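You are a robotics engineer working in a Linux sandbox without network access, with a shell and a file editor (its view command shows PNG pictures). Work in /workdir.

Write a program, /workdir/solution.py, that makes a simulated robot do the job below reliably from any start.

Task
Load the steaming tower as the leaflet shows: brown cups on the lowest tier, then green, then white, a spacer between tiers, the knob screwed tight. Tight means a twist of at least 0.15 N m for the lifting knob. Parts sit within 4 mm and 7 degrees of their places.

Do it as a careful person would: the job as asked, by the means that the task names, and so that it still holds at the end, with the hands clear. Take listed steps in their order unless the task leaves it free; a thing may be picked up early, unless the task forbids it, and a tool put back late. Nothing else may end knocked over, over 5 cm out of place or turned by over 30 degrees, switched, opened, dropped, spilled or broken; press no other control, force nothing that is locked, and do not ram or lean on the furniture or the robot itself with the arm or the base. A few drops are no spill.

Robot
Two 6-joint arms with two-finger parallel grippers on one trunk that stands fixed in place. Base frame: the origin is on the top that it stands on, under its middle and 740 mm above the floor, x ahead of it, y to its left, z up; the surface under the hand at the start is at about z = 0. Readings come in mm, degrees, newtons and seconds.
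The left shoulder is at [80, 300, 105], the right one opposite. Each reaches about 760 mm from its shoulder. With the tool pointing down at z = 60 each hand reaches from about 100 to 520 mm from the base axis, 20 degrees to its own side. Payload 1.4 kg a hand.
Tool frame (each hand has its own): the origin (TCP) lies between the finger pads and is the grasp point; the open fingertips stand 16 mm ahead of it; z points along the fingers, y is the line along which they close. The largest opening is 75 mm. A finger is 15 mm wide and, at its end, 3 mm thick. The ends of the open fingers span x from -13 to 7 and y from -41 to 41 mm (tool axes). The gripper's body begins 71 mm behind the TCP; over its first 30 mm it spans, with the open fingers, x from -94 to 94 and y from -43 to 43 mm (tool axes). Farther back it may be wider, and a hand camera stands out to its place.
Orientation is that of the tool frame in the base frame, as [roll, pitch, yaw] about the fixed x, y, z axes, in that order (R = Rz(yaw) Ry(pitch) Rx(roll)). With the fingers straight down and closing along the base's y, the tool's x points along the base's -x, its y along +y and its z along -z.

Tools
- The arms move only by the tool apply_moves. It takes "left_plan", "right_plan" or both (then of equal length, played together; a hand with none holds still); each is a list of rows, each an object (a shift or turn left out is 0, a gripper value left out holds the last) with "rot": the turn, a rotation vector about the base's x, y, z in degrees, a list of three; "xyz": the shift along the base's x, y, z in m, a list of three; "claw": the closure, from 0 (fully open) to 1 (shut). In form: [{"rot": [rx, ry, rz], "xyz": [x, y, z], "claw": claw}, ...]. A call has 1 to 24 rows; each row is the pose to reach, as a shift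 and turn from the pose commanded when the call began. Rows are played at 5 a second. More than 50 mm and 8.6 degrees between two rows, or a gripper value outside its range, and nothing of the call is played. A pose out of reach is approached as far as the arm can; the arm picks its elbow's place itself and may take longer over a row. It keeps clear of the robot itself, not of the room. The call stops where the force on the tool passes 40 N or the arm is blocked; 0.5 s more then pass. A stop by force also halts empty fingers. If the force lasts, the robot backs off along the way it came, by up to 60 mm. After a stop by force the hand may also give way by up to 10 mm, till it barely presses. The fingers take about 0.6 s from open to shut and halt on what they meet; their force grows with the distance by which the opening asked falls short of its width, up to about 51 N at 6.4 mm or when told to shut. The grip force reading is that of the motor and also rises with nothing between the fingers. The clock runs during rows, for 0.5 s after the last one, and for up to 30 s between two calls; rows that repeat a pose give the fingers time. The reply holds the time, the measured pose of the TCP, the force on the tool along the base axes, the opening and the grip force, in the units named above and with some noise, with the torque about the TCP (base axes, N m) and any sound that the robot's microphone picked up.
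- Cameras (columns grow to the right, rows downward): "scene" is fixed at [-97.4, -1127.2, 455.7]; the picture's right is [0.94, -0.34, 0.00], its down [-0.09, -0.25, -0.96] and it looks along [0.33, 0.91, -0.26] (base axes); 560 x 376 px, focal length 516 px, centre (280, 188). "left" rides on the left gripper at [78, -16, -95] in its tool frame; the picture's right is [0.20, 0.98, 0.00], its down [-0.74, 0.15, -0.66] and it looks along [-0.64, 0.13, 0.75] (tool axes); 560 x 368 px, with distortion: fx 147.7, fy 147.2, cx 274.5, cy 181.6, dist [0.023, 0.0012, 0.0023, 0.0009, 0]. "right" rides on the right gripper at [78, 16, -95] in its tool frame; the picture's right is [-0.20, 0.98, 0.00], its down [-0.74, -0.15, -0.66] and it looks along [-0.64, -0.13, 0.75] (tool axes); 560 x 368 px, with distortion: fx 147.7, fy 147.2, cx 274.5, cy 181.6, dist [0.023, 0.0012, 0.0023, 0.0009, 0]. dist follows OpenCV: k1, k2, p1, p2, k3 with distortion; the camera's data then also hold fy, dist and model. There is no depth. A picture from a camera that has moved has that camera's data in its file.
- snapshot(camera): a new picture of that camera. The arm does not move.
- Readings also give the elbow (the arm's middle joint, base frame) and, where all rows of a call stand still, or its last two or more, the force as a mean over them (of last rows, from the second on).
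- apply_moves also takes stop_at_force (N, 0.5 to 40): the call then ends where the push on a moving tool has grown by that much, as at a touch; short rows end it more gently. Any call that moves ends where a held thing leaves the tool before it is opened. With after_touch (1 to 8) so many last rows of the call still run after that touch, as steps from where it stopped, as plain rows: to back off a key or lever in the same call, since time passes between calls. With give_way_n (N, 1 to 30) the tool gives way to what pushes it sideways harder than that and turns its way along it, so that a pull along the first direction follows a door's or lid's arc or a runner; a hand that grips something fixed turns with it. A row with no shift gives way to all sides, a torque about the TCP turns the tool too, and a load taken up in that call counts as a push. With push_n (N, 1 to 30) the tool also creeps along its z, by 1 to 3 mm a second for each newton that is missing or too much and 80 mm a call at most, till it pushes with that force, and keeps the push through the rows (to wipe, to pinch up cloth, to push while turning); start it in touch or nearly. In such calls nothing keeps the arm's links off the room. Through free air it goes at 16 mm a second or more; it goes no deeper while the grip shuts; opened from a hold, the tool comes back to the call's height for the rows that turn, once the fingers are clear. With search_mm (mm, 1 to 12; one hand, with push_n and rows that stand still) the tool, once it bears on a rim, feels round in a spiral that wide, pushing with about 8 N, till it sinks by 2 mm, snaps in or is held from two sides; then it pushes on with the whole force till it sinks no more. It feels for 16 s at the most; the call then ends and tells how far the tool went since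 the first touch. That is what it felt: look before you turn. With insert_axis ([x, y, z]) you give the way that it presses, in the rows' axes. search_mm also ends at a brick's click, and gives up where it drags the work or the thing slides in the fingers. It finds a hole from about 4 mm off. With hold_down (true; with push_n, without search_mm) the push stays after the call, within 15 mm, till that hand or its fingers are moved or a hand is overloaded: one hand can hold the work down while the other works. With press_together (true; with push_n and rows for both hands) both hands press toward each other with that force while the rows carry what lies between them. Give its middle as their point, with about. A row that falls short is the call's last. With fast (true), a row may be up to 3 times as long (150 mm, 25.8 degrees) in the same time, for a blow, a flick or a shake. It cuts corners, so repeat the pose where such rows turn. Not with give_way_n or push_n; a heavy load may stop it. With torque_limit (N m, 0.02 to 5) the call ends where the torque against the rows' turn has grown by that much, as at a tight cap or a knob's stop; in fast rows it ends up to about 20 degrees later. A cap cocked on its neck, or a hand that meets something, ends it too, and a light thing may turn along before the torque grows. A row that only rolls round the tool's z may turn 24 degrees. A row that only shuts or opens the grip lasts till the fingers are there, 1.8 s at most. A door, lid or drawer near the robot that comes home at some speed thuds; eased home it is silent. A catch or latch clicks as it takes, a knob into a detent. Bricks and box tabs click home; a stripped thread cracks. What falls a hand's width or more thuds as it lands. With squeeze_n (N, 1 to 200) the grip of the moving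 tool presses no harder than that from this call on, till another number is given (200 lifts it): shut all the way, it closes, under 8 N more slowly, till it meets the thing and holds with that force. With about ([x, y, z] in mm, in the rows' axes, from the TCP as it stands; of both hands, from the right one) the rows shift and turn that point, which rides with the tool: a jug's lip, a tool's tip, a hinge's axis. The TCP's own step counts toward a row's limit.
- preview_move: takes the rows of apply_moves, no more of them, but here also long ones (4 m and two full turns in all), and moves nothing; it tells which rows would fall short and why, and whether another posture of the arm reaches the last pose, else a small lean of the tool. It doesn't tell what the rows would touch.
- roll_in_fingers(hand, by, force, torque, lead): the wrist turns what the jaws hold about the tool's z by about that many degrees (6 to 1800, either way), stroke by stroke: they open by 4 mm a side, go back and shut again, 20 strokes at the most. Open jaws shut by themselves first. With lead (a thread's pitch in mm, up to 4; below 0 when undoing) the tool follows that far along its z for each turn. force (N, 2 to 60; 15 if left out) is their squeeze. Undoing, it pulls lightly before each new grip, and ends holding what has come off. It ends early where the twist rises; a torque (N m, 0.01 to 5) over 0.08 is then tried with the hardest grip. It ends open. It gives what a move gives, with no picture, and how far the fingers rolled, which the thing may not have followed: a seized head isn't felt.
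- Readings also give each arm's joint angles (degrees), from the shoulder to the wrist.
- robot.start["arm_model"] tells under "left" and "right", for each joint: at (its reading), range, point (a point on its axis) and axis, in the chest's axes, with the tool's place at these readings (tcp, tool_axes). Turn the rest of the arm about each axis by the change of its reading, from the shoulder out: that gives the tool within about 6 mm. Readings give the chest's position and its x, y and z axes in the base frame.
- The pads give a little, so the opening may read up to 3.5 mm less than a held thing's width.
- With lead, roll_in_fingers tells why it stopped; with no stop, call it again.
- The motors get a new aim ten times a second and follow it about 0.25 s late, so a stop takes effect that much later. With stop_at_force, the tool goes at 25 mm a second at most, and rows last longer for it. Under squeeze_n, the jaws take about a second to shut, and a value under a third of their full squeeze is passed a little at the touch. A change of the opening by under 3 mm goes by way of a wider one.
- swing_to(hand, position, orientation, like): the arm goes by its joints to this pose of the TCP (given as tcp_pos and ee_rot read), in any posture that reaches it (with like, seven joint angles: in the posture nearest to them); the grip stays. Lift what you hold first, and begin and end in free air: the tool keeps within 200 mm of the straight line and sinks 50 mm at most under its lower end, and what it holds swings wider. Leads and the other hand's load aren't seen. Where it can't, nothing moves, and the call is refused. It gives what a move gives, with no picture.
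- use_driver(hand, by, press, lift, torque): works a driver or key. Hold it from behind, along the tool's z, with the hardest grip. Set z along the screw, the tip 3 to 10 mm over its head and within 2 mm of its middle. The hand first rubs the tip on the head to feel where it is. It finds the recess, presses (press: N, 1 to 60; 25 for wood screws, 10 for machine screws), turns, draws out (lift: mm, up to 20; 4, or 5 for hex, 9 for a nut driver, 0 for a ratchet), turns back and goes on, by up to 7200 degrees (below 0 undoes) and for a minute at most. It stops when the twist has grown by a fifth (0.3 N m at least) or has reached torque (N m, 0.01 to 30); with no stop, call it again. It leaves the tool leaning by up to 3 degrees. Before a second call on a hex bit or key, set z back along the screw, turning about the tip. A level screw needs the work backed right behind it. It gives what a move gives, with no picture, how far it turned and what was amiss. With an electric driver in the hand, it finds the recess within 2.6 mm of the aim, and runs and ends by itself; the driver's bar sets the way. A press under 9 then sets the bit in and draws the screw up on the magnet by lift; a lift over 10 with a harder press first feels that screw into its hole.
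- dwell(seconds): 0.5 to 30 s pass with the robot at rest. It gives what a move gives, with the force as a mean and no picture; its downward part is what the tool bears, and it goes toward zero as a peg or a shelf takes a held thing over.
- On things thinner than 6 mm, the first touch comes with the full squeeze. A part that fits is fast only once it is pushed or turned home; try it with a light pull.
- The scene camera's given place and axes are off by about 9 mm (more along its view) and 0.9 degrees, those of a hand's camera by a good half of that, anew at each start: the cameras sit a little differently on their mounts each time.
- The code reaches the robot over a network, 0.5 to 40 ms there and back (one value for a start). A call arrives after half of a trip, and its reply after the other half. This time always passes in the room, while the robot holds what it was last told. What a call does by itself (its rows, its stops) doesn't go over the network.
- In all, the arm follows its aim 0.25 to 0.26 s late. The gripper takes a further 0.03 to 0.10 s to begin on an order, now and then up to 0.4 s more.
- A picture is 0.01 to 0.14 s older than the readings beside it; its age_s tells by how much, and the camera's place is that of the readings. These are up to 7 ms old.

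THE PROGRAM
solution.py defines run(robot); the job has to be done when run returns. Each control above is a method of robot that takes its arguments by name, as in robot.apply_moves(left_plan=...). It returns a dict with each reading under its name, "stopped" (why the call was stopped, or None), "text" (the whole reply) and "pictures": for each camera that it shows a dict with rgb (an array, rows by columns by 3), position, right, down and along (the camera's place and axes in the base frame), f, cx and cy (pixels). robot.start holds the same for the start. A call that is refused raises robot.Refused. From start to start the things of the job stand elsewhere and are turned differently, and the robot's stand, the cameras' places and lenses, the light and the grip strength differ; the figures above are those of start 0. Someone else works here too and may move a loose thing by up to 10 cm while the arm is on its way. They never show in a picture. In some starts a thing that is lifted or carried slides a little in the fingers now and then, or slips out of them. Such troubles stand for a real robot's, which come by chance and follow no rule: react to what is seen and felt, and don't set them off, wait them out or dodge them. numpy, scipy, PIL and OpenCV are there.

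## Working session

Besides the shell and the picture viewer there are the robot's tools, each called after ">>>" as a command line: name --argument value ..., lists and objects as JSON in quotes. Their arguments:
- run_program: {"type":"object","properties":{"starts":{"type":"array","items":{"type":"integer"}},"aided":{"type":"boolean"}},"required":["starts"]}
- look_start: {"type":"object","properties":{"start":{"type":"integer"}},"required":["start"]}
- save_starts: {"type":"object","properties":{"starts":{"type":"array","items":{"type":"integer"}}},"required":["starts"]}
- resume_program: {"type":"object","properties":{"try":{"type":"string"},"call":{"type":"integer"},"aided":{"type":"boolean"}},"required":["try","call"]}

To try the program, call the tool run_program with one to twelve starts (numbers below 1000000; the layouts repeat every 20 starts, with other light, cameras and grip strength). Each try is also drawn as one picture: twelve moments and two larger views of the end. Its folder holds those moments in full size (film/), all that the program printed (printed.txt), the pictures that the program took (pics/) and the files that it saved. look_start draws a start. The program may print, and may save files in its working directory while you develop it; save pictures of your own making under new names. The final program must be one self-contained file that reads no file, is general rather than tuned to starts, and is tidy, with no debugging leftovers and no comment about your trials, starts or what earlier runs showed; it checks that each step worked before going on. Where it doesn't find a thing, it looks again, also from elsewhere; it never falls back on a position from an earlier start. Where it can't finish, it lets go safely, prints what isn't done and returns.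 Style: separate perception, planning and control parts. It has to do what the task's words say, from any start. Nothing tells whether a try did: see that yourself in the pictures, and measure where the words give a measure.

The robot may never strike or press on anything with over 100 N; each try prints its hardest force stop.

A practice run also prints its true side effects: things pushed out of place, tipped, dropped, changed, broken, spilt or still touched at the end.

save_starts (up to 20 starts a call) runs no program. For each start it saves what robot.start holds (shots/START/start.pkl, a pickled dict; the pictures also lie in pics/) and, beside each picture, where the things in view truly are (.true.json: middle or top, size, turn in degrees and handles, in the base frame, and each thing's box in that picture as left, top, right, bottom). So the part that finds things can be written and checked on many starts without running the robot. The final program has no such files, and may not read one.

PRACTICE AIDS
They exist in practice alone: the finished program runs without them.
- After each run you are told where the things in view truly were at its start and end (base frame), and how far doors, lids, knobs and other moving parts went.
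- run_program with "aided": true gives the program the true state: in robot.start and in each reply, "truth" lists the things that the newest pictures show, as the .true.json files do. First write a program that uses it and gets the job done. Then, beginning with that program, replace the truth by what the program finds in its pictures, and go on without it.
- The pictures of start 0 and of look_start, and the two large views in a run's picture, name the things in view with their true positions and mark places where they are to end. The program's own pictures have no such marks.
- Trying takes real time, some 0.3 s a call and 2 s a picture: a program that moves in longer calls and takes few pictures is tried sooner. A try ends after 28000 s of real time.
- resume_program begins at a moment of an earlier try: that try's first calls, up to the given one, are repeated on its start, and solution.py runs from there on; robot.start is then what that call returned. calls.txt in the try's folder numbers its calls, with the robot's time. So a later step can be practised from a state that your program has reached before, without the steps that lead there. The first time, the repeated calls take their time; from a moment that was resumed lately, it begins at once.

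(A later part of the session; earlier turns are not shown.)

>>> run_program --starts '[221,227,228,232,233,234,235,236,237,238,239,240]' --aided true

```text
start 221: the program ran to its end; ended at 1189 s after 765 calls; force stops 0; side effects: none; picture: runs/021_start221/film.png
truly, at the start (base frame, mm): tower base middle [303.0, -155.0, 66.0], turned -91.0 degrees; bean cake cup middle [335.0, -467.0, 13.0], turned 145.0 degrees; bean cake cup middle [173.0, -255.0, 13.0], turned -102.0 degrees; bean cake cup middle [501.0, -377.0, 13.0], turned 2.0 degrees; bean cake cup middle [417.0, -382.0, 13.0], turned -121.0 degrees; tier spacer middle [308.0, -8.0, 13.0], turned -63.0 degrees; cup tier middle [437.0, 49.0, 9.0], turned -80.0 degrees; pandan cake cup middle [201.0, -448.0, 13.0], turned 29.0 degrees; pandan cake cup middle [499.0, -297.0, 13.0], turned -27.0 degrees; pandan cake cup middle [329.0, -382.0, 13.0], turned 94.0 degrees; pandan cake cup middle [515.0, -488.0, 13.0], turned 31.0 degrees; tier spacer middle [220.0, -37.0, 13.0], turned -100.0 degrees; cup tier middle [198.0, 160.0, 9.0], turned -97.0 degrees; shrimp cake cup middle [423.0, -468.0, 13.0], turned -71.0 degrees; shrimp cake cup middle [335.0, -297.0, 13.0], turned 51.0 degrees; shrimp cake cup middle [201.0, -342.0, 13.0], turned -96.0 degrees
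truly, at the end (base frame, mm): tower base middle [303.0, -155.0, 66.0], turned -92.0 degrees; bean cake cup middle [254.0, -153.0, 20.0], turned 32.0 degrees; bean cake cup middle [303.0, -106.0, 20.0], turned 88.0 degrees; cup tier middle [303.0, -155.0, 110.0], turned -93.0 degrees; pandan cake cup middle [252.0, -155.0, 63.0], turned 96.0 degrees; pandan cake cup middle [353.0, -155.0, 63.0], turned 101.0 degrees; pandan cake cup middle [303.0, -106.0, 63.0], turned 145.0 degrees; pandan cake cup middle [302.0, -205.0, 63.0], turned -124.0 degrees; tier spacer middle [302.0, -155.0, 89.0], turned -166.0 degrees; cup tier middle [303.0, -155.0, 67.0], turned 180.0 degrees; shrimp cake cup middle [354.0, -158.0, 106.0], turned -21.0 degrees; shrimp cake cup middle [254.0, -152.0, 106.0], turned -154.0 degrees; shrimp cake cup middle [301.0, -205.0, 106.0], turned -15.0 degrees; shrimp cake cup middle [306.0, -105.0, 106.0], turned -136.0 degrees; lifting knob middle [303.0, -155.0, 133.0], turned -173.0 degrees; folded orange t-shirt middle [258.0, 597.0, 10.0], turned -91.0 degrees
Step 11: the spacer has left the fingers.
The tower is loaded and its knob is tight.

start 227: the program ran to its end; ended at 1086 s after 715 calls; force stops 0; side effects: none; picture: runs/021_start227/film.png
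truly, at the start (base frame, mm): tower base middle [351.0, -160.0, 66.0], turned -89.0 degrees; bean cake cup middle [335.0, -467.0, 13.0], turned 145.0 degrees; bean cake cup middle [202.0, -238.0, 13.0], turned -98.0 degrees; bean cake cup middle [499.0, -380.0, 13.0], turned 20.0 degrees; bean cake cup middle [417.0, -382.0, 13.0], turned -121.0 degrees; tier spacer middle [186.0, -71.0, 13.0], turned -68.0 degrees; cup tier middle [433.0, 49.0, 9.0], turned -82.0 degrees; pandan cake cup middle [246.0, -500.0, 13.0], turned -29.0 degrees; pandan cake cup middle [499.0, -297.0, 13.0], turned -27.0 degrees; pandan cake cup middle [337.0, -378.0, 13.0], turned 89.0 degrees; pandan cake cup middle [595.0, -425.0, 13.0], turned 50.0 degrees; tier spacer middle [225.0, -17.0, 13.0], turned -99.0 degrees; cup tier middle [267.0, 172.0, 9.0], turned -141.0 degrees; shrimp cake cup middle [508.0, -461.0, 13.0], turned -86.0 degrees; shrimp cake cup middle [335.0, -297.0, 13.0], turned 51.0 degrees; shrimp cake cup middle [202.0, -320.0, 13.0], turned -38.0 degrees
truly, at the end (base frame, mm): tower base middle [350.0, -161.0, 66.0], turned -89.0 degrees; cup tier middle [350.0, -161.0, 67.0], turned -91.0 degrees; pandan cake cup middle [349.0, -111.0, 63.0], turned 140.0 degrees; cup tier middle [350.0, -161.0, 110.0], turned -180.0 degrees; shrimp cake cup middle [299.0, -162.0, 106.0], turned 71.0 degrees; shrimp cake cup middle [399.0, -161.0, 106.0], turned 36.0 degrees; shrimp cake cup middle [349.0, -111.0, 106.0], turned 28.0 degrees; shrimp cake cup middle [351.0, -211.0, 106.0], turned -159.0 degrees; lifting knob middle [350.0, -161.0, 133.0], turned 157.0 degrees; folded orange t-shirt middle [266.0, 605.0, 31.0], turned -89.0 degrees; folded orange t-shirt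 middle [258.0, 597.0, 10.0], turned -91.0 degrees; end slat middle [333.0, -580.0, 15.0], turned 0.0 degrees; long slat middle [351.0, -634.0, 17.0], turned 1.0 degrees; long slat middle [347.0, -682.0, 17.0], turned 0.0 degrees; long slat middle [343.0, -730.0, 17.0], turned -1.0 degrees
Step 1: the brown cup is not seen on its seat.
The tower is loaded and its knob is tight.

start 228: the program ran to its end; ended at 1386 s after 841 calls; force stops 0; side effects: none; picture: runs/021_start228/film.png
truly, at the start (base frame, mm): tower base middle [284.0, 146.0, 66.0], turned -90.0 degrees; bean cake cup middle [334.0, -173.0, 13.0], turned 146.0 degrees; bean cake cup middle [201.0, 11.0, 13.0], turned -97.0 degrees; bean cake cup middle [525.0, -90.0, 13.0], turned 7.0 degrees; bean cake cup middle [417.0, -82.0, 13.0], turned -121.0 degrees; tier spacer middle [288.0, 316.0, 13.0], turned -100.0 degrees; cup tier middle [443.0, 342.0, 9.0], turned -85.0 degrees; pandan cake cup middle [235.0, -167.0, 13.0], turned -1.0 degrees; pandan cake cup middle [500.0, -7.0, 13.0], turned -12.0 degrees; pandan cake cup middle [335.0, -80.0, 13.0], turned 98.0 degrees; pandan cake cup middle [566.0, -195.0, 13.0], turned 150.0 degrees; tier spacer middle [154.0, 206.0, 13.0], turned 165.0 degrees; cup tier middle [193.0, 510.0, 9.0], turned -79.0 degrees; shrimp cake cup middle [459.0, -164.0, 13.0], turned -100.0 degrees; shrimp cake cup middle [335.0, 3.0, 13.0], turned 51.0 degrees; shrimp cake cup middle [218.0, -81.0, 13.0], turned -48.0 degrees
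truly, at the end (base frame, mm): tower base middle [284.0, 146.0, 66.0], turned -90.0 degrees; bean cake cup middle [284.0, 95.0, 20.0], turned 71.0 degrees; bean cake cup middle [234.0, 146.0, 20.0], turned 98.0 degrees; cup tier middle [284.0, 146.0, 67.0], turned -90.0 degrees; pandan cake cup middle [285.0, 97.0, 63.0], turned -90.0 degrees; pandan cake cup middle [234.0, 145.0, 63.0], turned 85.0 degrees; cup tier middle [284.0, 146.0, 110.0], turned 179.0 degrees; shrimp cake cup middle [283.0, 96.0, 106.0], turned -92.0 degrees; shrimp cake cup middle [335.0, 145.0, 106.0], turned 58.0 degrees; shrimp cake cup middle [234.0, 147.0, 106.0], turned -18.0 degrees; shrimp cake cup middle [285.0, 195.0, 106.0], turned 100.0 degrees; lifting knob middle [284.0, 146.0, 133.0], turned -75.0 degrees; long slat middle [343.0, -430.0, 17.0], turned -1.0 degrees; long slat middle [347.0, -382.0, 17.0], turned 0.0 degrees; mould board middle [333.0, -600.0, 13.0], turned -90.0 degrees; long slat middle [351.0, -334.0, 17.0], turned 1.0 degrees
Step 9: no clear way was found.
Step 11: the spacer has left the fingers.
Step 11: the spacer has left the fingers.
The tower is loaded and its knob is tight.

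start 232: the program ran to its end; ended at 1321 s after 855 calls; force stops 0; side effects: none; picture: runs/021_start232/film.png
truly, at the start (base frame, mm): tower base middle [313.0, 150.0, 66.0], turned -90.0 degrees; bean cake cup middle [335.0, -167.0, 13.0], turned 145.0 degrees; bean cake cup middle [137.0, 94.0, 13.0], turned -90.0 degrees; bean cake cup middle [499.0, -80.0, 13.0], turned 20.0 degrees; bean cake cup middle [417.0, -82.0, 13.0], turned -121.0 degrees; tier spacer middle [218.0, 260.0, 13.0], turned -109.0 degrees; cup tier middle [437.0, 352.0, 9.0], turned -80.0 degrees; pandan cake cup middle [132.0, -166.0, 13.0], turned 3.0 degrees; pandan cake cup middle [499.0, 3.0, 13.0], turned -27.0 degrees; pandan cake cup middle [335.0, -80.0, 13.0], turned 98.0 degrees; pandan cake cup middle [503.0, -170.0, 13.0], turned -21.0 degrees; tier spacer middle [304.0, 311.0, 13.0], turned -65.0 degrees; cup tier middle [287.0, 513.0, 9.0], turned -98.0 degrees; shrimp cake cup middle [422.0, -184.0, 13.0], turned -88.0 degrees; shrimp cake cup middle [315.0, 7.0, 13.0], turned 44.0 degrees; shrimp cake cup middle [186.0, 15.0, 13.0], turned -12.0 degrees
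truly, at the end (base frame, mm): tower base middle [313.0, 150.0, 66.0], turned -90.0 degrees; bean cake cup middle [313.0, 101.0, 20.0], turned 70.0 degrees; bean cake cup middle [262.0, 150.0, 20.0], turned -70.0 degrees; cup tier middle [313.0, 150.0, 67.0], turned -90.0 degrees; pandan cake cup middle [263.0, 151.0, 63.0], turned 4.0 degrees; pandan cake cup middle [362.0, 150.0, 63.0], turned 7.0 degrees; pandan cake cup middle [311.0, 100.0, 63.0], turned 9.0 degrees; cup tier middle [313.0, 150.0, 110.0], turned 179.0 degrees; shrimp cake cup middle [312.0, 100.0, 106.0], turned 69.0 degrees; shrimp cake cup middle [263.0, 151.0, 106.0], turned 51.0 degrees; shrimp cake cup middle [362.0, 149.0, 106.0], turned 25.0 degrees; shrimp cake cup middle [313.0, 199.0, 106.0], turned -56.0 degrees; lifting knob middle [313.0, 150.0, 133.0], turned 171.0 degrees; long slat middle [343.0, -430.0, 17.0], turned -1.0 degrees; long slat middle [347.0, -382.0, 17.0], turned 0.0 degrees; mould board middle [333.0, -600.0, 13.0], turned -90.0 degrees
Step 16: the hand does not get to its place.
Step 16: the hand does not get to its place.
Step 16: the hand does not get to its place.
Step 16: the hand does not get to its place.
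The tower is loaded and its knob is tight.

start 233: the program ran to its end; ended at 1162 s after 703 calls; force stops 0; side effects: none; picture: runs/021_start233/film.png
truly, at the start (base frame, mm): tower base middle [238.0, 43.0, 66.0], turned 3.0 degrees; bean cake cup middle [335.0, -267.0, 13.0], turned 145.0 degrees; bean cake cup middle [253.0, -86.0, 13.0], turned -88.0 degrees; bean cake cup middle [507.0, -181.0, 13.0], turned 5.0 degrees; bean cake cup middle [417.0, -182.0, 13.0], turned -121.0 degrees; tier spacer middle [314.0, 172.0, 13.0], turned -111.0 degrees; cup tier middle [439.0, 235.0, 9.0], turned -81.0 degrees; pandan cake cup middle [180.0, -275.0, 13.0], turned 41.0 degrees; pandan cake cup middle [469.0, -22.0, 13.0], turned 2.0 degrees; pandan cake cup middle [335.0, -180.0, 13.0], turned 98.0 degrees; pandan cake cup middle [543.0, -274.0, 13.0], turned 79.0 degrees; tier spacer middle [261.0, 180.0, 13.0], turned -34.0 degrees; cup tier middle [410.0, 453.0, 9.0], turned -74.0 degrees; shrimp cake cup middle [464.0, -267.0, 13.0], turned -84.0 degrees; shrimp cake cup middle [335.0, -97.0, 13.0], turned 51.0 degrees; shrimp cake cup middle [144.0, -144.0, 13.0], turned -73.0 degrees
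truly, at the end (base frame, mm): cup tier middle [185.0, 87.0, 67.0], turned 176.0 degrees; cup tier middle [185.0, 88.0, 110.0], turned 176.0 degrees; shrimp cake cup middle [136.0, 91.0, 106.0], turned -5.0 degrees; shrimp cake cup middle [181.0, 38.0, 106.0], turned 77.0 degrees; shrimp cake cup middle [188.0, 139.0, 106.0], turned -159.0 degrees; shrimp cake cup middle [235.0, 85.0, 106.0], turned 90.0 degrees; lifting knob middle [185.0, 87.0, 133.0], turned 67.0 degrees; long slat middle [347.0, -482.0, 17.0], turned 0.0 degrees; long slat middle [351.0, -434.0, 17.0], turned 1.0 degrees; long slat middle [343.0, -530.0, 17.0], turned -1.0 degrees; end slat middle [333.0, -380.0, 15.0], turned 0.0 degrees; mould board middle [333.0, -700.0, 13.0], turned -90.0 degrees; folded orange t-shirt middle [266.0, 805.0, 31.0], turned -89.0 degrees; folded orange t-shirt middle [258.0, 797.0, 10.0], turned -91.0 degrees
Step 8: no clear way was found.
Step 10: the green cup is not seen on its seat.
The tower is loaded and its knob is tight.

start 234: the program ran to its end; ended at 1148 s after 756 calls; force stops 0; side effects: none; picture: runs/021_start234/film.png
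truly, at the start (base frame, mm): tower base middle [321.0, 43.0, 66.0], turned -89.0 degrees; bean cake cup middle [333.0, -302.0, 13.0], turned 151.0 degrees; bean cake cup middle [161.0, 22.0, 13.0], turned -104.0 degrees; bean cake cup middle [499.0, -180.0, 13.0], turned 20.0 degrees; bean cake cup middle [417.0, -182.0, 13.0], turned -121.0 degrees; tier spacer middle [235.0, 182.0, 13.0], turned -94.0 degrees; cup tier middle [438.0, 250.0, 9.0], turned -78.0 degrees; pandan cake cup middle [217.0, -280.0, 13.0], turned 36.0 degrees; pandan cake cup middle [499.0, -97.0, 13.0], turned -27.0 degrees; pandan cake cup middle [245.0, -92.0, 13.0], turned 73.0 degrees; pandan cake cup middle [628.0, -204.0, 13.0], turned 84.0 degrees; tier spacer middle [148.0, 112.0, 13.0], turned -60.0 degrees; cup tier middle [221.0, 391.0, 9.0], turned -78.0 degrees; shrimp cake cup middle [472.0, -273.0, 13.0], turned -69.0 degrees; shrimp cake cup middle [335.0, -97.0, 13.0], turned 51.0 degrees; shrimp cake cup middle [145.0, -135.0, 13.0], turned -57.0 degrees
truly, at the end (base frame, mm): tower base middle [321.0, 43.0, 66.0], turned -89.0 degrees; cup tier middle [321.0, 43.0, 67.0], turned -86.0 degrees; pandan cake cup middle [325.0, -6.0, 63.0], turned 165.0 degrees; pandan cake cup middle [318.0, 94.0, 63.0], turned 163.0 degrees; cup tier middle [321.0, 43.0, 110.0], turned -92.0 degrees; shrimp cake cup middle [320.0, -8.0, 106.0], turned -25.0 degrees; shrimp cake cup middle [270.0, 45.0, 106.0], turned -132.0 degrees; shrimp cake cup middle [323.0, 91.0, 106.0], turned -164.0 degrees; shrimp cake cup middle [370.0, 41.0, 106.0], turned 66.0 degrees; lifting knob middle [321.0, 43.0, 133.0], turned -128.0 degrees; long slat middle [347.0, -482.0, 17.0], turned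 0.0 degrees; long slat middle [351.0, -434.0, 17.0], turned 1.0 degrees; long slat middle [343.0, -530.0, 17.0], turned -1.0 degrees; end slat middle [333.0, -380.0, 15.0], turned 0.0 degrees; mould board middle [333.0, -700.0, 13.0], turned -90.0 degrees; folded orange t-shirt middle [266.0, 805.0, 31.0], turned -89.0 degrees
The tower is loaded and its knob is tight.

start 235: the program ran to its end; ended at 1026 s after 687 calls; force stops 0; side effects: none; picture: runs/021_start235/film.png
truly, at the start (base frame, mm): tower base middle [313.0, -150.0, 66.0], turned -90.0 degrees; bean cake cup middle [333.0, -481.0, 13.0], turned 140.0 degrees; bean cake cup middle [138.0, -168.0, 13.0], turned -52.0 degrees; bean cake cup middle [534.0, -393.0, 13.0], turned 5.0 degrees; bean cake cup middle [417.0, -382.0, 13.0], turned -121.0 degrees; tier spacer middle [307.0, -38.0, 13.0], turned 3.0 degrees; cup tier middle [438.0, 50.0, 9.0], turned -78.0 degrees; pandan cake cup middle [146.0, -388.0, 13.0], turned -21.0 degrees; pandan cake cup middle [454.0, -210.0, 13.0], turned 2.0 degrees; pandan cake cup middle [335.0, -380.0, 13.0], turned 98.0 degrees; pandan cake cup middle [516.0, -499.0, 13.0], turned -19.0 degrees; tier spacer middle [252.0, -30.0, 13.0], turned -123.0 degrees; cup tier middle [341.0, 219.0, 9.0], turned -127.0 degrees; shrimp cake cup middle [435.0, -478.0, 13.0], turned -82.0 degrees; shrimp cake cup middle [281.0, -292.0, 13.0], turned 40.0 degrees; shrimp cake cup middle [234.0, -397.0, 13.0], turned -30.0 degrees
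truly, at the end (base frame, mm): tower base middle [314.0, -151.0, 66.0], turned -91.0 degrees; bean cake cup middle [314.0, -101.0, 20.0], turned -146.0 degrees; tier spacer middle [314.0, -152.0, 89.0], turned -52.0 degrees; cup tier middle [313.0, -151.0, 67.0], turned -93.0 degrees; pandan cake cup middle [263.0, -150.0, 63.0], turned -8.0 degrees; pandan cake cup middle [315.0, -102.0, 63.0], turned -38.0 degrees; pandan cake cup middle [362.0, -153.0, 63.0], turned 141.0 degrees; pandan cake cup middle [310.0, -201.0, 63.0], turned 99.0 degrees; cup tier middle [313.0, -151.0, 110.0], turned 180.0 degrees; shrimp cake cup middle [263.0, -152.0, 106.0], turned -23.0 degrees; shrimp cake cup middle [312.0, -202.0, 106.0], turned 92.0 degrees; shrimp cake cup middle [363.0, -152.0, 106.0], turned 21.0 degrees; shrimp cake cup middle [314.0, -101.0, 106.0], turned -132.0 degrees; lifting knob middle [314.0, -151.0, 133.0], turned -24.0 degrees; end slat middle [333.0, -580.0, 15.0], turned 0.0 degrees; long slat middle [351.0, -634.0, 17.0], turned 1.0 degrees
Step 8: the hand does not get to its place.
The tower is loaded and its knob is tight.

start 236: the program ran to its end; ended at 1075 s after 711 calls; force stops 0; side effects: none; picture: runs/021_start236/film.png
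truly, at the start (base frame, mm): tower base middle [308.0, -47.0, 66.0], turned -89.0 degrees; bean cake cup middle [335.0, -367.0, 13.0], turned 145.0 degrees; bean cake cup middle [173.0, -138.0, 13.0], turned -62.0 degrees; bean cake cup middle [507.0, -287.0, 13.0], turned -7.0 degrees; bean cake cup middle [417.0, -282.0, 13.0], turned -121.0 degrees; tier spacer middle [135.0, -67.0, 13.0], turned -122.0 degrees; cup tier middle [438.0, 150.0, 9.0], turned -78.0 degrees; pandan cake cup middle [162.0, -305.0, 13.0], turned -27.0 degrees; pandan cake cup middle [499.0, -197.0, 13.0], turned -27.0 degrees; pandan cake cup middle [335.0, -280.0, 13.0], turned 98.0 degrees; pandan cake cup middle [519.0, -399.0, 13.0], turned 77.0 degrees; tier spacer middle [249.0, 65.0, 13.0], turned -121.0 degrees; cup tier middle [262.0, 314.0, 9.0], turned -105.0 degrees; shrimp cake cup middle [423.0, -383.0, 13.0], turned -62.0 degrees; shrimp cake cup middle [325.0, -180.0, 13.0], turned 27.0 degrees; shrimp cake cup middle [250.0, -287.0, 13.0], turned -44.0 degrees
truly, at the end (base frame, mm): tower base middle [308.0, -47.0, 66.0], turned -90.0 degrees; cup tier middle [308.0, -47.0, 67.0], turned -90.0 degrees; pandan cake cup middle [308.0, 2.0, 63.0], turned 137.0 degrees; pandan cake cup middle [257.0, -48.0, 63.0], turned 70.0 degrees; pandan cake cup middle [358.0, -48.0, 63.0], turned 135.0 degrees; pandan cake cup middle [307.0, -98.0, 63.0], turned -88.0 degrees; cup tier middle [308.0, -47.0, 110.0], turned 178.0 degrees; shrimp cake cup middle [359.0, -50.0, 106.0], turned 3.0 degrees; shrimp cake cup middle [306.0, -96.0, 106.0], turned -8.0 degrees; shrimp cake cup middle [310.0, 2.0, 106.0], turned 130.0 degrees; lifting knob middle [308.0, -47.0, 133.0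], turned 16.0 degrees; end slat middle [333.0, -480.0, 15.0], turned 0.0 degrees; long slat middle [351.0, -534.0, 17.0], turned 1.0 degrees; long slat middle [347.0, -582.0, 17.0], turned 0.0 degrees; long slat middle [343.0, -630.0, 17.0], turned -1.0 degrees; mould board middle [333.0, -800.0, 13.0], turned -90.0 degrees
The tower is loaded and its knob is tight.

start 237: the program ran to its end; ended at 1049 s after 697 calls; force stops 0; side effects: none; picture: runs/021_start237/film.png
truly, at the start (base frame, mm): tower base middle [313.0, -50.0, 66.0], turned -90.0 degrees; bean cake cup middle [335.0, -367.0, 13.0], turned 145.0 degrees; bean cake cup middle [156.0, -84.0, 13.0], turned -57.0 degrees; bean cake cup middle [499.0, -280.0, 13.0], turned 20.0 degrees; bean cake cup middle [417.0, -282.0, 13.0], turned -121.0 degrees; tier spacer middle [266.0, 73.0, 13.0], turned -125.0 degrees; cup tier middle [438.0, 150.0, 9.0], turned -78.0 degrees; pandan cake cup middle [242.0, -408.0, 13.0], turned 0.0 degrees; pandan cake cup middle [493.0, -183.0, 13.0], turned -162.0 degrees; pandan cake cup middle [335.0, -280.0, 13.0], turned 98.0 degrees; pandan cake cup middle [584.0, -306.0, 13.0], turned 66.0 degrees; tier spacer middle [198.0, 117.0, 13.0], turned -100.0 degrees; cup tier middle [252.0, 263.0, 9.0], turned -73.0 degrees; shrimp cake cup middle [481.0, -391.0, 13.0], turned -91.0 degrees; shrimp cake cup middle [320.0, -186.0, 13.0], turned 52.0 degrees; shrimp cake cup middle [227.0, -203.0, 13.0], turned 81.0 degrees
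truly, at the end (base frame, mm): tower base middle [313.0, -50.0, 66.0], turned -90.0 degrees; bean cake cup middle [313.0, 0.0, 20.0], turned 88.0 degrees; bean cake cup middle [264.0, -49.0, 20.0], turned -1.0 degrees; tier spacer middle [312.0, -50.0, 89.0], turned -102.0 degrees; cup tier middle [313.0, -50.0, 67.0], turned -92.0 degrees; pandan cake cup middle [314.0, 0.0, 63.0], turned 80.0 degrees; pandan cake cup middle [310.0, -100.0, 63.0], turned 1.0 degrees; pandan cake cup middle [362.0, -52.0, 63.0], turned 135.0 degrees; pandan cake cup middle [262.0, -49.0, 63.0], turned -71.0 degrees; cup tier middle [312.0, -50.0, 110.0], turned 179.0 degrees; shrimp cake cup middle [363.0, -51.0, 106.0], turned -39.0 degrees; shrimp cake cup middle [313.0, 1.0, 106.0], turned -137.0 degrees; shrimp cake cup middle [311.0, -101.0, 106.0], turned 125.0 degrees; shrimp cake cup middle [262.0, -50.0, 106.0], turned -144.0 degrees; lifting knob middle [313.0, -50.0, 133.0], turned 165.0 degrees; end slat middle [333.0, -480.0, 15.0], turned 0.0 degrees
Step 11: the spacer is not where it was.
Step 11: the spacer is not where it was.
The tower is loaded and its knob is tight.

start 238: the program ran to its end; ended at 1115 s after 745 calls; force stops 0; side effects: none; picture: runs/021_start238/film.png
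truly, at the start (base frame, mm): tower base middle [337.0, -54.0, 66.0], turned -93.0 degrees; bean cake cup middle [335.0, -377.0, 13.0], turned -43.0 degrees; bean cake cup middle [168.0, -175.0, 13.0], turned -76.0 degrees; bean cake cup middle [499.0, -280.0, 13.0], turned 20.0 degrees; bean cake cup middle [417.0, -282.0, 13.0], turned -121.0 degrees; tier spacer middle [142.0, -18.0, 13.0], turned -99.0 degrees; cup tier middle [402.0, 149.0, 9.0], turned -83.0 degrees; pandan cake cup middle [499.0, -197.0, 13.0], turned -27.0 degrees; pandan cake cup middle [335.0, -277.0, 13.0], turned 93.0 degrees; pandan cake cup middle [605.0, -330.0, 13.0], turned 92.0 degrees; tier spacer middle [144.0, 96.0, 13.0], turned 55.0 degrees; cup tier middle [219.0, 350.0, 9.0], turned 179.0 degrees; shrimp cake cup middle [463.0, -379.0, 13.0], turned -42.0 degrees; shrimp cake cup middle [299.0, -193.0, 13.0], turned 59.0 degrees; shrimp cake cup middle [205.0, -263.0, 13.0], turned -71.0 degrees; shrimp cake cup middle [398.0, -187.0, 13.0], turned -177.0 degrees
truly, at the end (base frame, mm): tower base middle [336.0, -56.0, 66.0], turned -93.0 degrees; cup tier middle [336.0, -56.0, 110.0], turned -4.0 degrees; pandan cake cup middle [285.0, -54.0, 63.0], turned 89.0 degrees; cup tier middle [336.0, -56.0, 67.0], turned -93.0 degrees; shrimp cake cup middle [332.0, -107.0, 106.0], turned 7.0 degrees; shrimp cake cup middle [386.0, -60.0, 106.0], turned 47.0 degrees; shrimp cake cup middle [286.0, -52.0, 106.0], turned -8.0 degrees; shrimp cake cup middle [340.0, -6.0, 106.0], turned 127.0 degrees; lifting knob middle [336.0, -56.0, 133.0], turned -140.0 degrees; end slat middle [333.0, -480.0, 15.0], turned 0.0 degrees; long slat middle [351.0, -534.0, 17.0], turned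 1.0 degrees; long slat middle [347.0, -582.0, 17.0], turned 0.0 degrees; long slat middle [343.0, -630.0, 17.0], turned -1.0 degrees; folded orange t-shirt middle [266.0, 705.0, 31.0], turned -89.0 degrees; folded orange t-shirt middle [258.0, 697.0, 10.0], turned -91.0 degrees; mould board middle [333.0, -800.0, 13.0], turned -90.0 degrees
Step 11: the fingers missed the spacer.
The tower is loaded and its knob is tight.

start 239: the program ran to its end; ended at 1058 s after 685 calls; force stops 0; side effects: none; picture: runs/021_start239/film.png
truly, at the start (base frame, mm): tower base middle [228.0, -56.0, 66.0], turned 89.0 degrees; bean cake cup middle [335.0, -367.0, 13.0], turned 145.0 degrees; bean cake cup middle [208.0, -189.0, 13.0], turned -101.0 degrees; bean cake cup middle [524.0, -286.0, 13.0], turned 12.0 degrees; bean cake cup middle [417.0, -282.0, 13.0], turned -121.0 degrees; tier spacer middle [274.0, 67.0, 13.0], turned -52.0 degrees; cup tier middle [432.0, 141.0, 9.0], turned -84.0 degrees; pandan cake cup middle [156.0, -287.0, 13.0], turned -19.0 degrees; pandan cake cup middle [499.0, -197.0, 13.0], turned -27.0 degrees; pandan cake cup middle [335.0, -280.0, 13.0], turned 98.0 degrees; pandan cake cup middle [540.0, -385.0, 13.0], turned 78.0 degrees; tier spacer middle [178.0, 86.0, 13.0], turned -56.0 degrees; cup tier middle [274.0, 311.0, 9.0], turned -105.0 degrees; shrimp cake cup middle [456.0, -365.0, 13.0], turned -89.0 degrees; shrimp cake cup middle [335.0, -197.0, 13.0], turned 51.0 degrees; shrimp cake cup middle [248.0, -284.0, 13.0], turned -45.0 degrees
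truly, at the end (base frame, mm): tower base middle [228.0, -57.0, 66.0], turned 86.0 degrees; bean cake cup middle [178.0, -53.0, 20.0], turned -128.0 degrees; cup tier middle [228.0, -56.0, 67.0], turned 176.0 degrees; pandan cake cup middle [177.0, -53.0, 63.0], turned 126.0 degrees; pandan cake cup middle [222.0, -106.0, 63.0], turned -84.0 degrees; pandan cake cup middle [277.0, -61.0, 63.0], turned 154.0 degrees; pandan cake cup middle [231.0, -6.0, 63.0], turned 36.0 degrees; cup tier middle [228.0, -57.0, 110.0], turned -95.0 degrees; shrimp cake cup middle [277.0, -60.0, 106.0], turned -33.0 degrees; shrimp cake cup middle [222.0, -107.0, 106.0], turned 76.0 degrees; shrimp cake cup middle [233.0, -6.0, 106.0], turned 10.0 degrees; shrimp cake cup middle [177.0, -54.0, 106.0], turned -141.0 degrees; lifting knob middle [228.0, -57.0, 133.0], turned 165.0 degrees; end slat middle [333.0, -480.0, 15.0], turned 0.0 degrees; long slat middle [351.0, -534.0, 17.0], turned 1.0 degrees; long slat middle [347.0, -582.0, 17.0], turned 0.0 degrees
The tower is loaded and its knob is tight.

start 240: the program ran to its end; ended at 1084 s after 699 calls; force stops 0; side effects: none; picture: runs/021_start240/film.png
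truly, at the start (base frame, mm): tower base middle [234.0, 51.0, 66.0], turned 90.0 degrees; bean cake cup middle [333.0, -291.0, 13.0], turned 136.0 degrees; bean cake cup middle [212.0, -85.0, 13.0], turned -82.0 degrees; bean cake cup middle [499.0, -180.0, 13.0], turned 20.0 degrees; bean cake cup middle [417.0, -182.0, 13.0], turned -121.0 degrees; tier spacer middle [351.0, 104.0, 13.0], turned -79.0 degrees; cup tier middle [428.0, 238.0, 9.0], turned -79.0 degrees; pandan cake cup middle [175.0, -285.0, 13.0], turned 3.0 degrees; pandan cake cup middle [497.0, -88.0, 13.0], turned 9.0 degrees; pandan cake cup middle [335.0, -180.0, 13.0], turned 98.0 degrees; pandan cake cup middle [578.0, -240.0, 13.0], turned 85.0 degrees; tier spacer middle [236.0, 261.0, 13.0], turned -76.0 degrees; cup tier middle [207.0, 411.0, 9.0], turned 1.0 degrees; shrimp cake cup middle [450.0, -306.0, 13.0], turned -63.0 degrees; shrimp cake cup middle [375.0, -14.0, 13.0], turned 58.0 degrees; shrimp cake cup middle [195.0, -178.0, 13.0], turned -4.0 degrees
truly, at the end (base frame, mm): tower base middle [234.0, 51.0, 66.0], turned 90.0 degrees; cup tier middle [234.0, 51.0, 67.0], turned -90.0 degrees; cup tier middle [233.0, 51.0, 110.0], turned -91.0 degrees; shrimp cake cup middle [233.0, 1.0, 106.0], turned -5.0 degrees; shrimp cake cup middle [235.0, 101.0, 106.0], turned -26.0 degrees; shrimp cake cup middle [284.0, 50.0, 106.0], turned -95.0 degrees; shrimp cake cup middle [184.0, 53.0, 106.0], turned -116.0 degrees; lifting knob middle [234.0, 51.0, 133.0], turned -167.0 degrees; long slat middle [347.0, -482.0, 17.0], turned 0.0 degrees; long slat middle [351.0, -434.0, 17.0], turned 1.0 degrees; long slat middle [343.0, -530.0, 17.0], turned -1.0 degrees; end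 slat middle [333.0, -380.0, 15.0], turned 0.0 degrees; mould board middle [333.0, -700.0, 13.0], turned -90.0 degrees; folded orange t-shirt middle [266.0, 805.0, 31.0], turned -89.0 degrees; folded orange t-shirt middle [258.0, 797.0, 10.0], turned -91.0 degrees
The tower is loaded and its knob is tight.
```

```bash
cd /workdir; ls; ls dev | head -100; wc -l src/*.py; ls runs | tail -30; df -h . | tail -1
```

```text
dev
pics
runs
shots
solution.py
src
src_c5
start0
v
__pycache__
avg.npy
build.py
cal0.py
cal1.py
cal2.py
cal3.py
cams.py
col.py
dbg.py
dbg2.py
devdrop.py
devflip.py
devsol.py
discs.pkl
dry.py
dv.py
e6.py
e7.py
e8.py
e9.py
e90.py
e91.py
e92.py
e93.py
ed.py
ex1.py
ex2.py
fallback_017.py
fing.py
fing0.py
fit0.py
fl.py
hands.pkl
jd.py
jd2.py
jd3.py
jd4.py
jd5.py
k1.py
k2.py
kin0.py
lib0.py
lk.py
mont.py
noway15.pkl
noway6.pkl
ov.py
q.py
reach.pkl
s1.py
sol.py
t1.pkl
t1.py
t10.py
t11.py
t12.py
t13.py
t14.py
t15.py
t16.py
t17.py
t18.py
t19.py
t2.pkl
t2.py
t20.py
t21.py
t22.py
t23.py
t3.pkl
t3.py
t30.py
t31.py
t32.py
t33.py
t34.py
t35.py
t36.py
t37.py
t38.py
t4.pkl
t4.py
t40.py
t41.py
t42.py
t43.py
t44.py
t45.py
t46.py
t47.py
t48.py
t49.py
t5.py
t50.py
t51.py
t6.py
t7.py
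t8.py
t9.pkl
   163 src/10_head.py
    67 src/15_model.py
   347 src/20_view.py
   449 src/30_calib.py
   142 src/35_fallen.py
   503 src/40_plan.py
   208 src/50_control.py
   470 src/60_job.py
  2349 total
019_start214
019_start215
019_start216
019_start217
019_start218
019_start219
020_start220
020_start221
020_start222
020_start223
020_start224
020_start225
020_start226
020_start227
020_start228
020_start229
020_start230
020_start231
021_start221
021_start227
021_start228
021_start232
021_start233
021_start234
021_start235
021_start236
021_start237
021_start238
021_start239
021_start240
/dev/vda        252G   33G   49G  41% /
```

```bash
cd /workdir/dev; cat t50.py; python t50.py 021; cat build.py; cat devsol.py; cat ed.py
```

```text
"""Where did the true tower move, per logged run."""
from lk import *
import sys
for b in sys.argv[1:]:
    last={}
    for l in each(b):
        t=[t for t in l['truth'] or [] if t['name'].startswith('tower')]
        if not t: continue
        p=np.r_[t[0]['centre'][:2],t[0]['yaw']]; r=l['run']
        if r in last:
            d=p-last[r][0]; d[2]=wrap(d[2],90)
            if norm(d[:2])>4 or abs(d[2])>4: print(b,r,last[r][1:],'->',l['n'],l['tag'][-32:],d)
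        last[r]=(p,l['n'],l['tag'][-25:])
021 233 (677, 'tighten/<genexpr>/stroke') -> 697 tighten/<genexpr>/stroke [ 0.  0. -7.]
import glob,sys
def text(): return ''.join(open(f).read() for f in sorted(glob.glob('/workdir/src/*.py'))).rstrip()+'\n'
if __name__=='__main__':
    open('/workdir/dev/sol.py','w').write(text())
    if len(sys.argv)>1: open('/workdir/solution.py','w').write(text())
import sys, traceback; sys.path.insert(0,'/workdir/dev')
import wrap, sol
def run(robot):
    try: sol.run(wrap.install(robot))
    except Exception as e:
        wrap.LOG.write(traceback.format_exc()); wrap.LOG.flush(); raise SystemExit('crash: %r'%e)
def sub(f,*pairs):
    f='/workdir/src/'+f if not f.startswith('/') else f; s=open(f).read()
    for a,b in zip(pairs[::2],pairs[1::2]):
        assert s.count(a)==1,(s.count(a),a); s=s.replace(a,b)
    open(f,'w').write(s)
def cut(f,a,b,new=''):
    f='/workdir/src/'+f if not f.startswith('/') else f; s=open(f).read(); i=s.index(a); j=s.index(b,i+1) if b else len(s)
    open(f,'w').write(s[:i]+new+s[j:])
```

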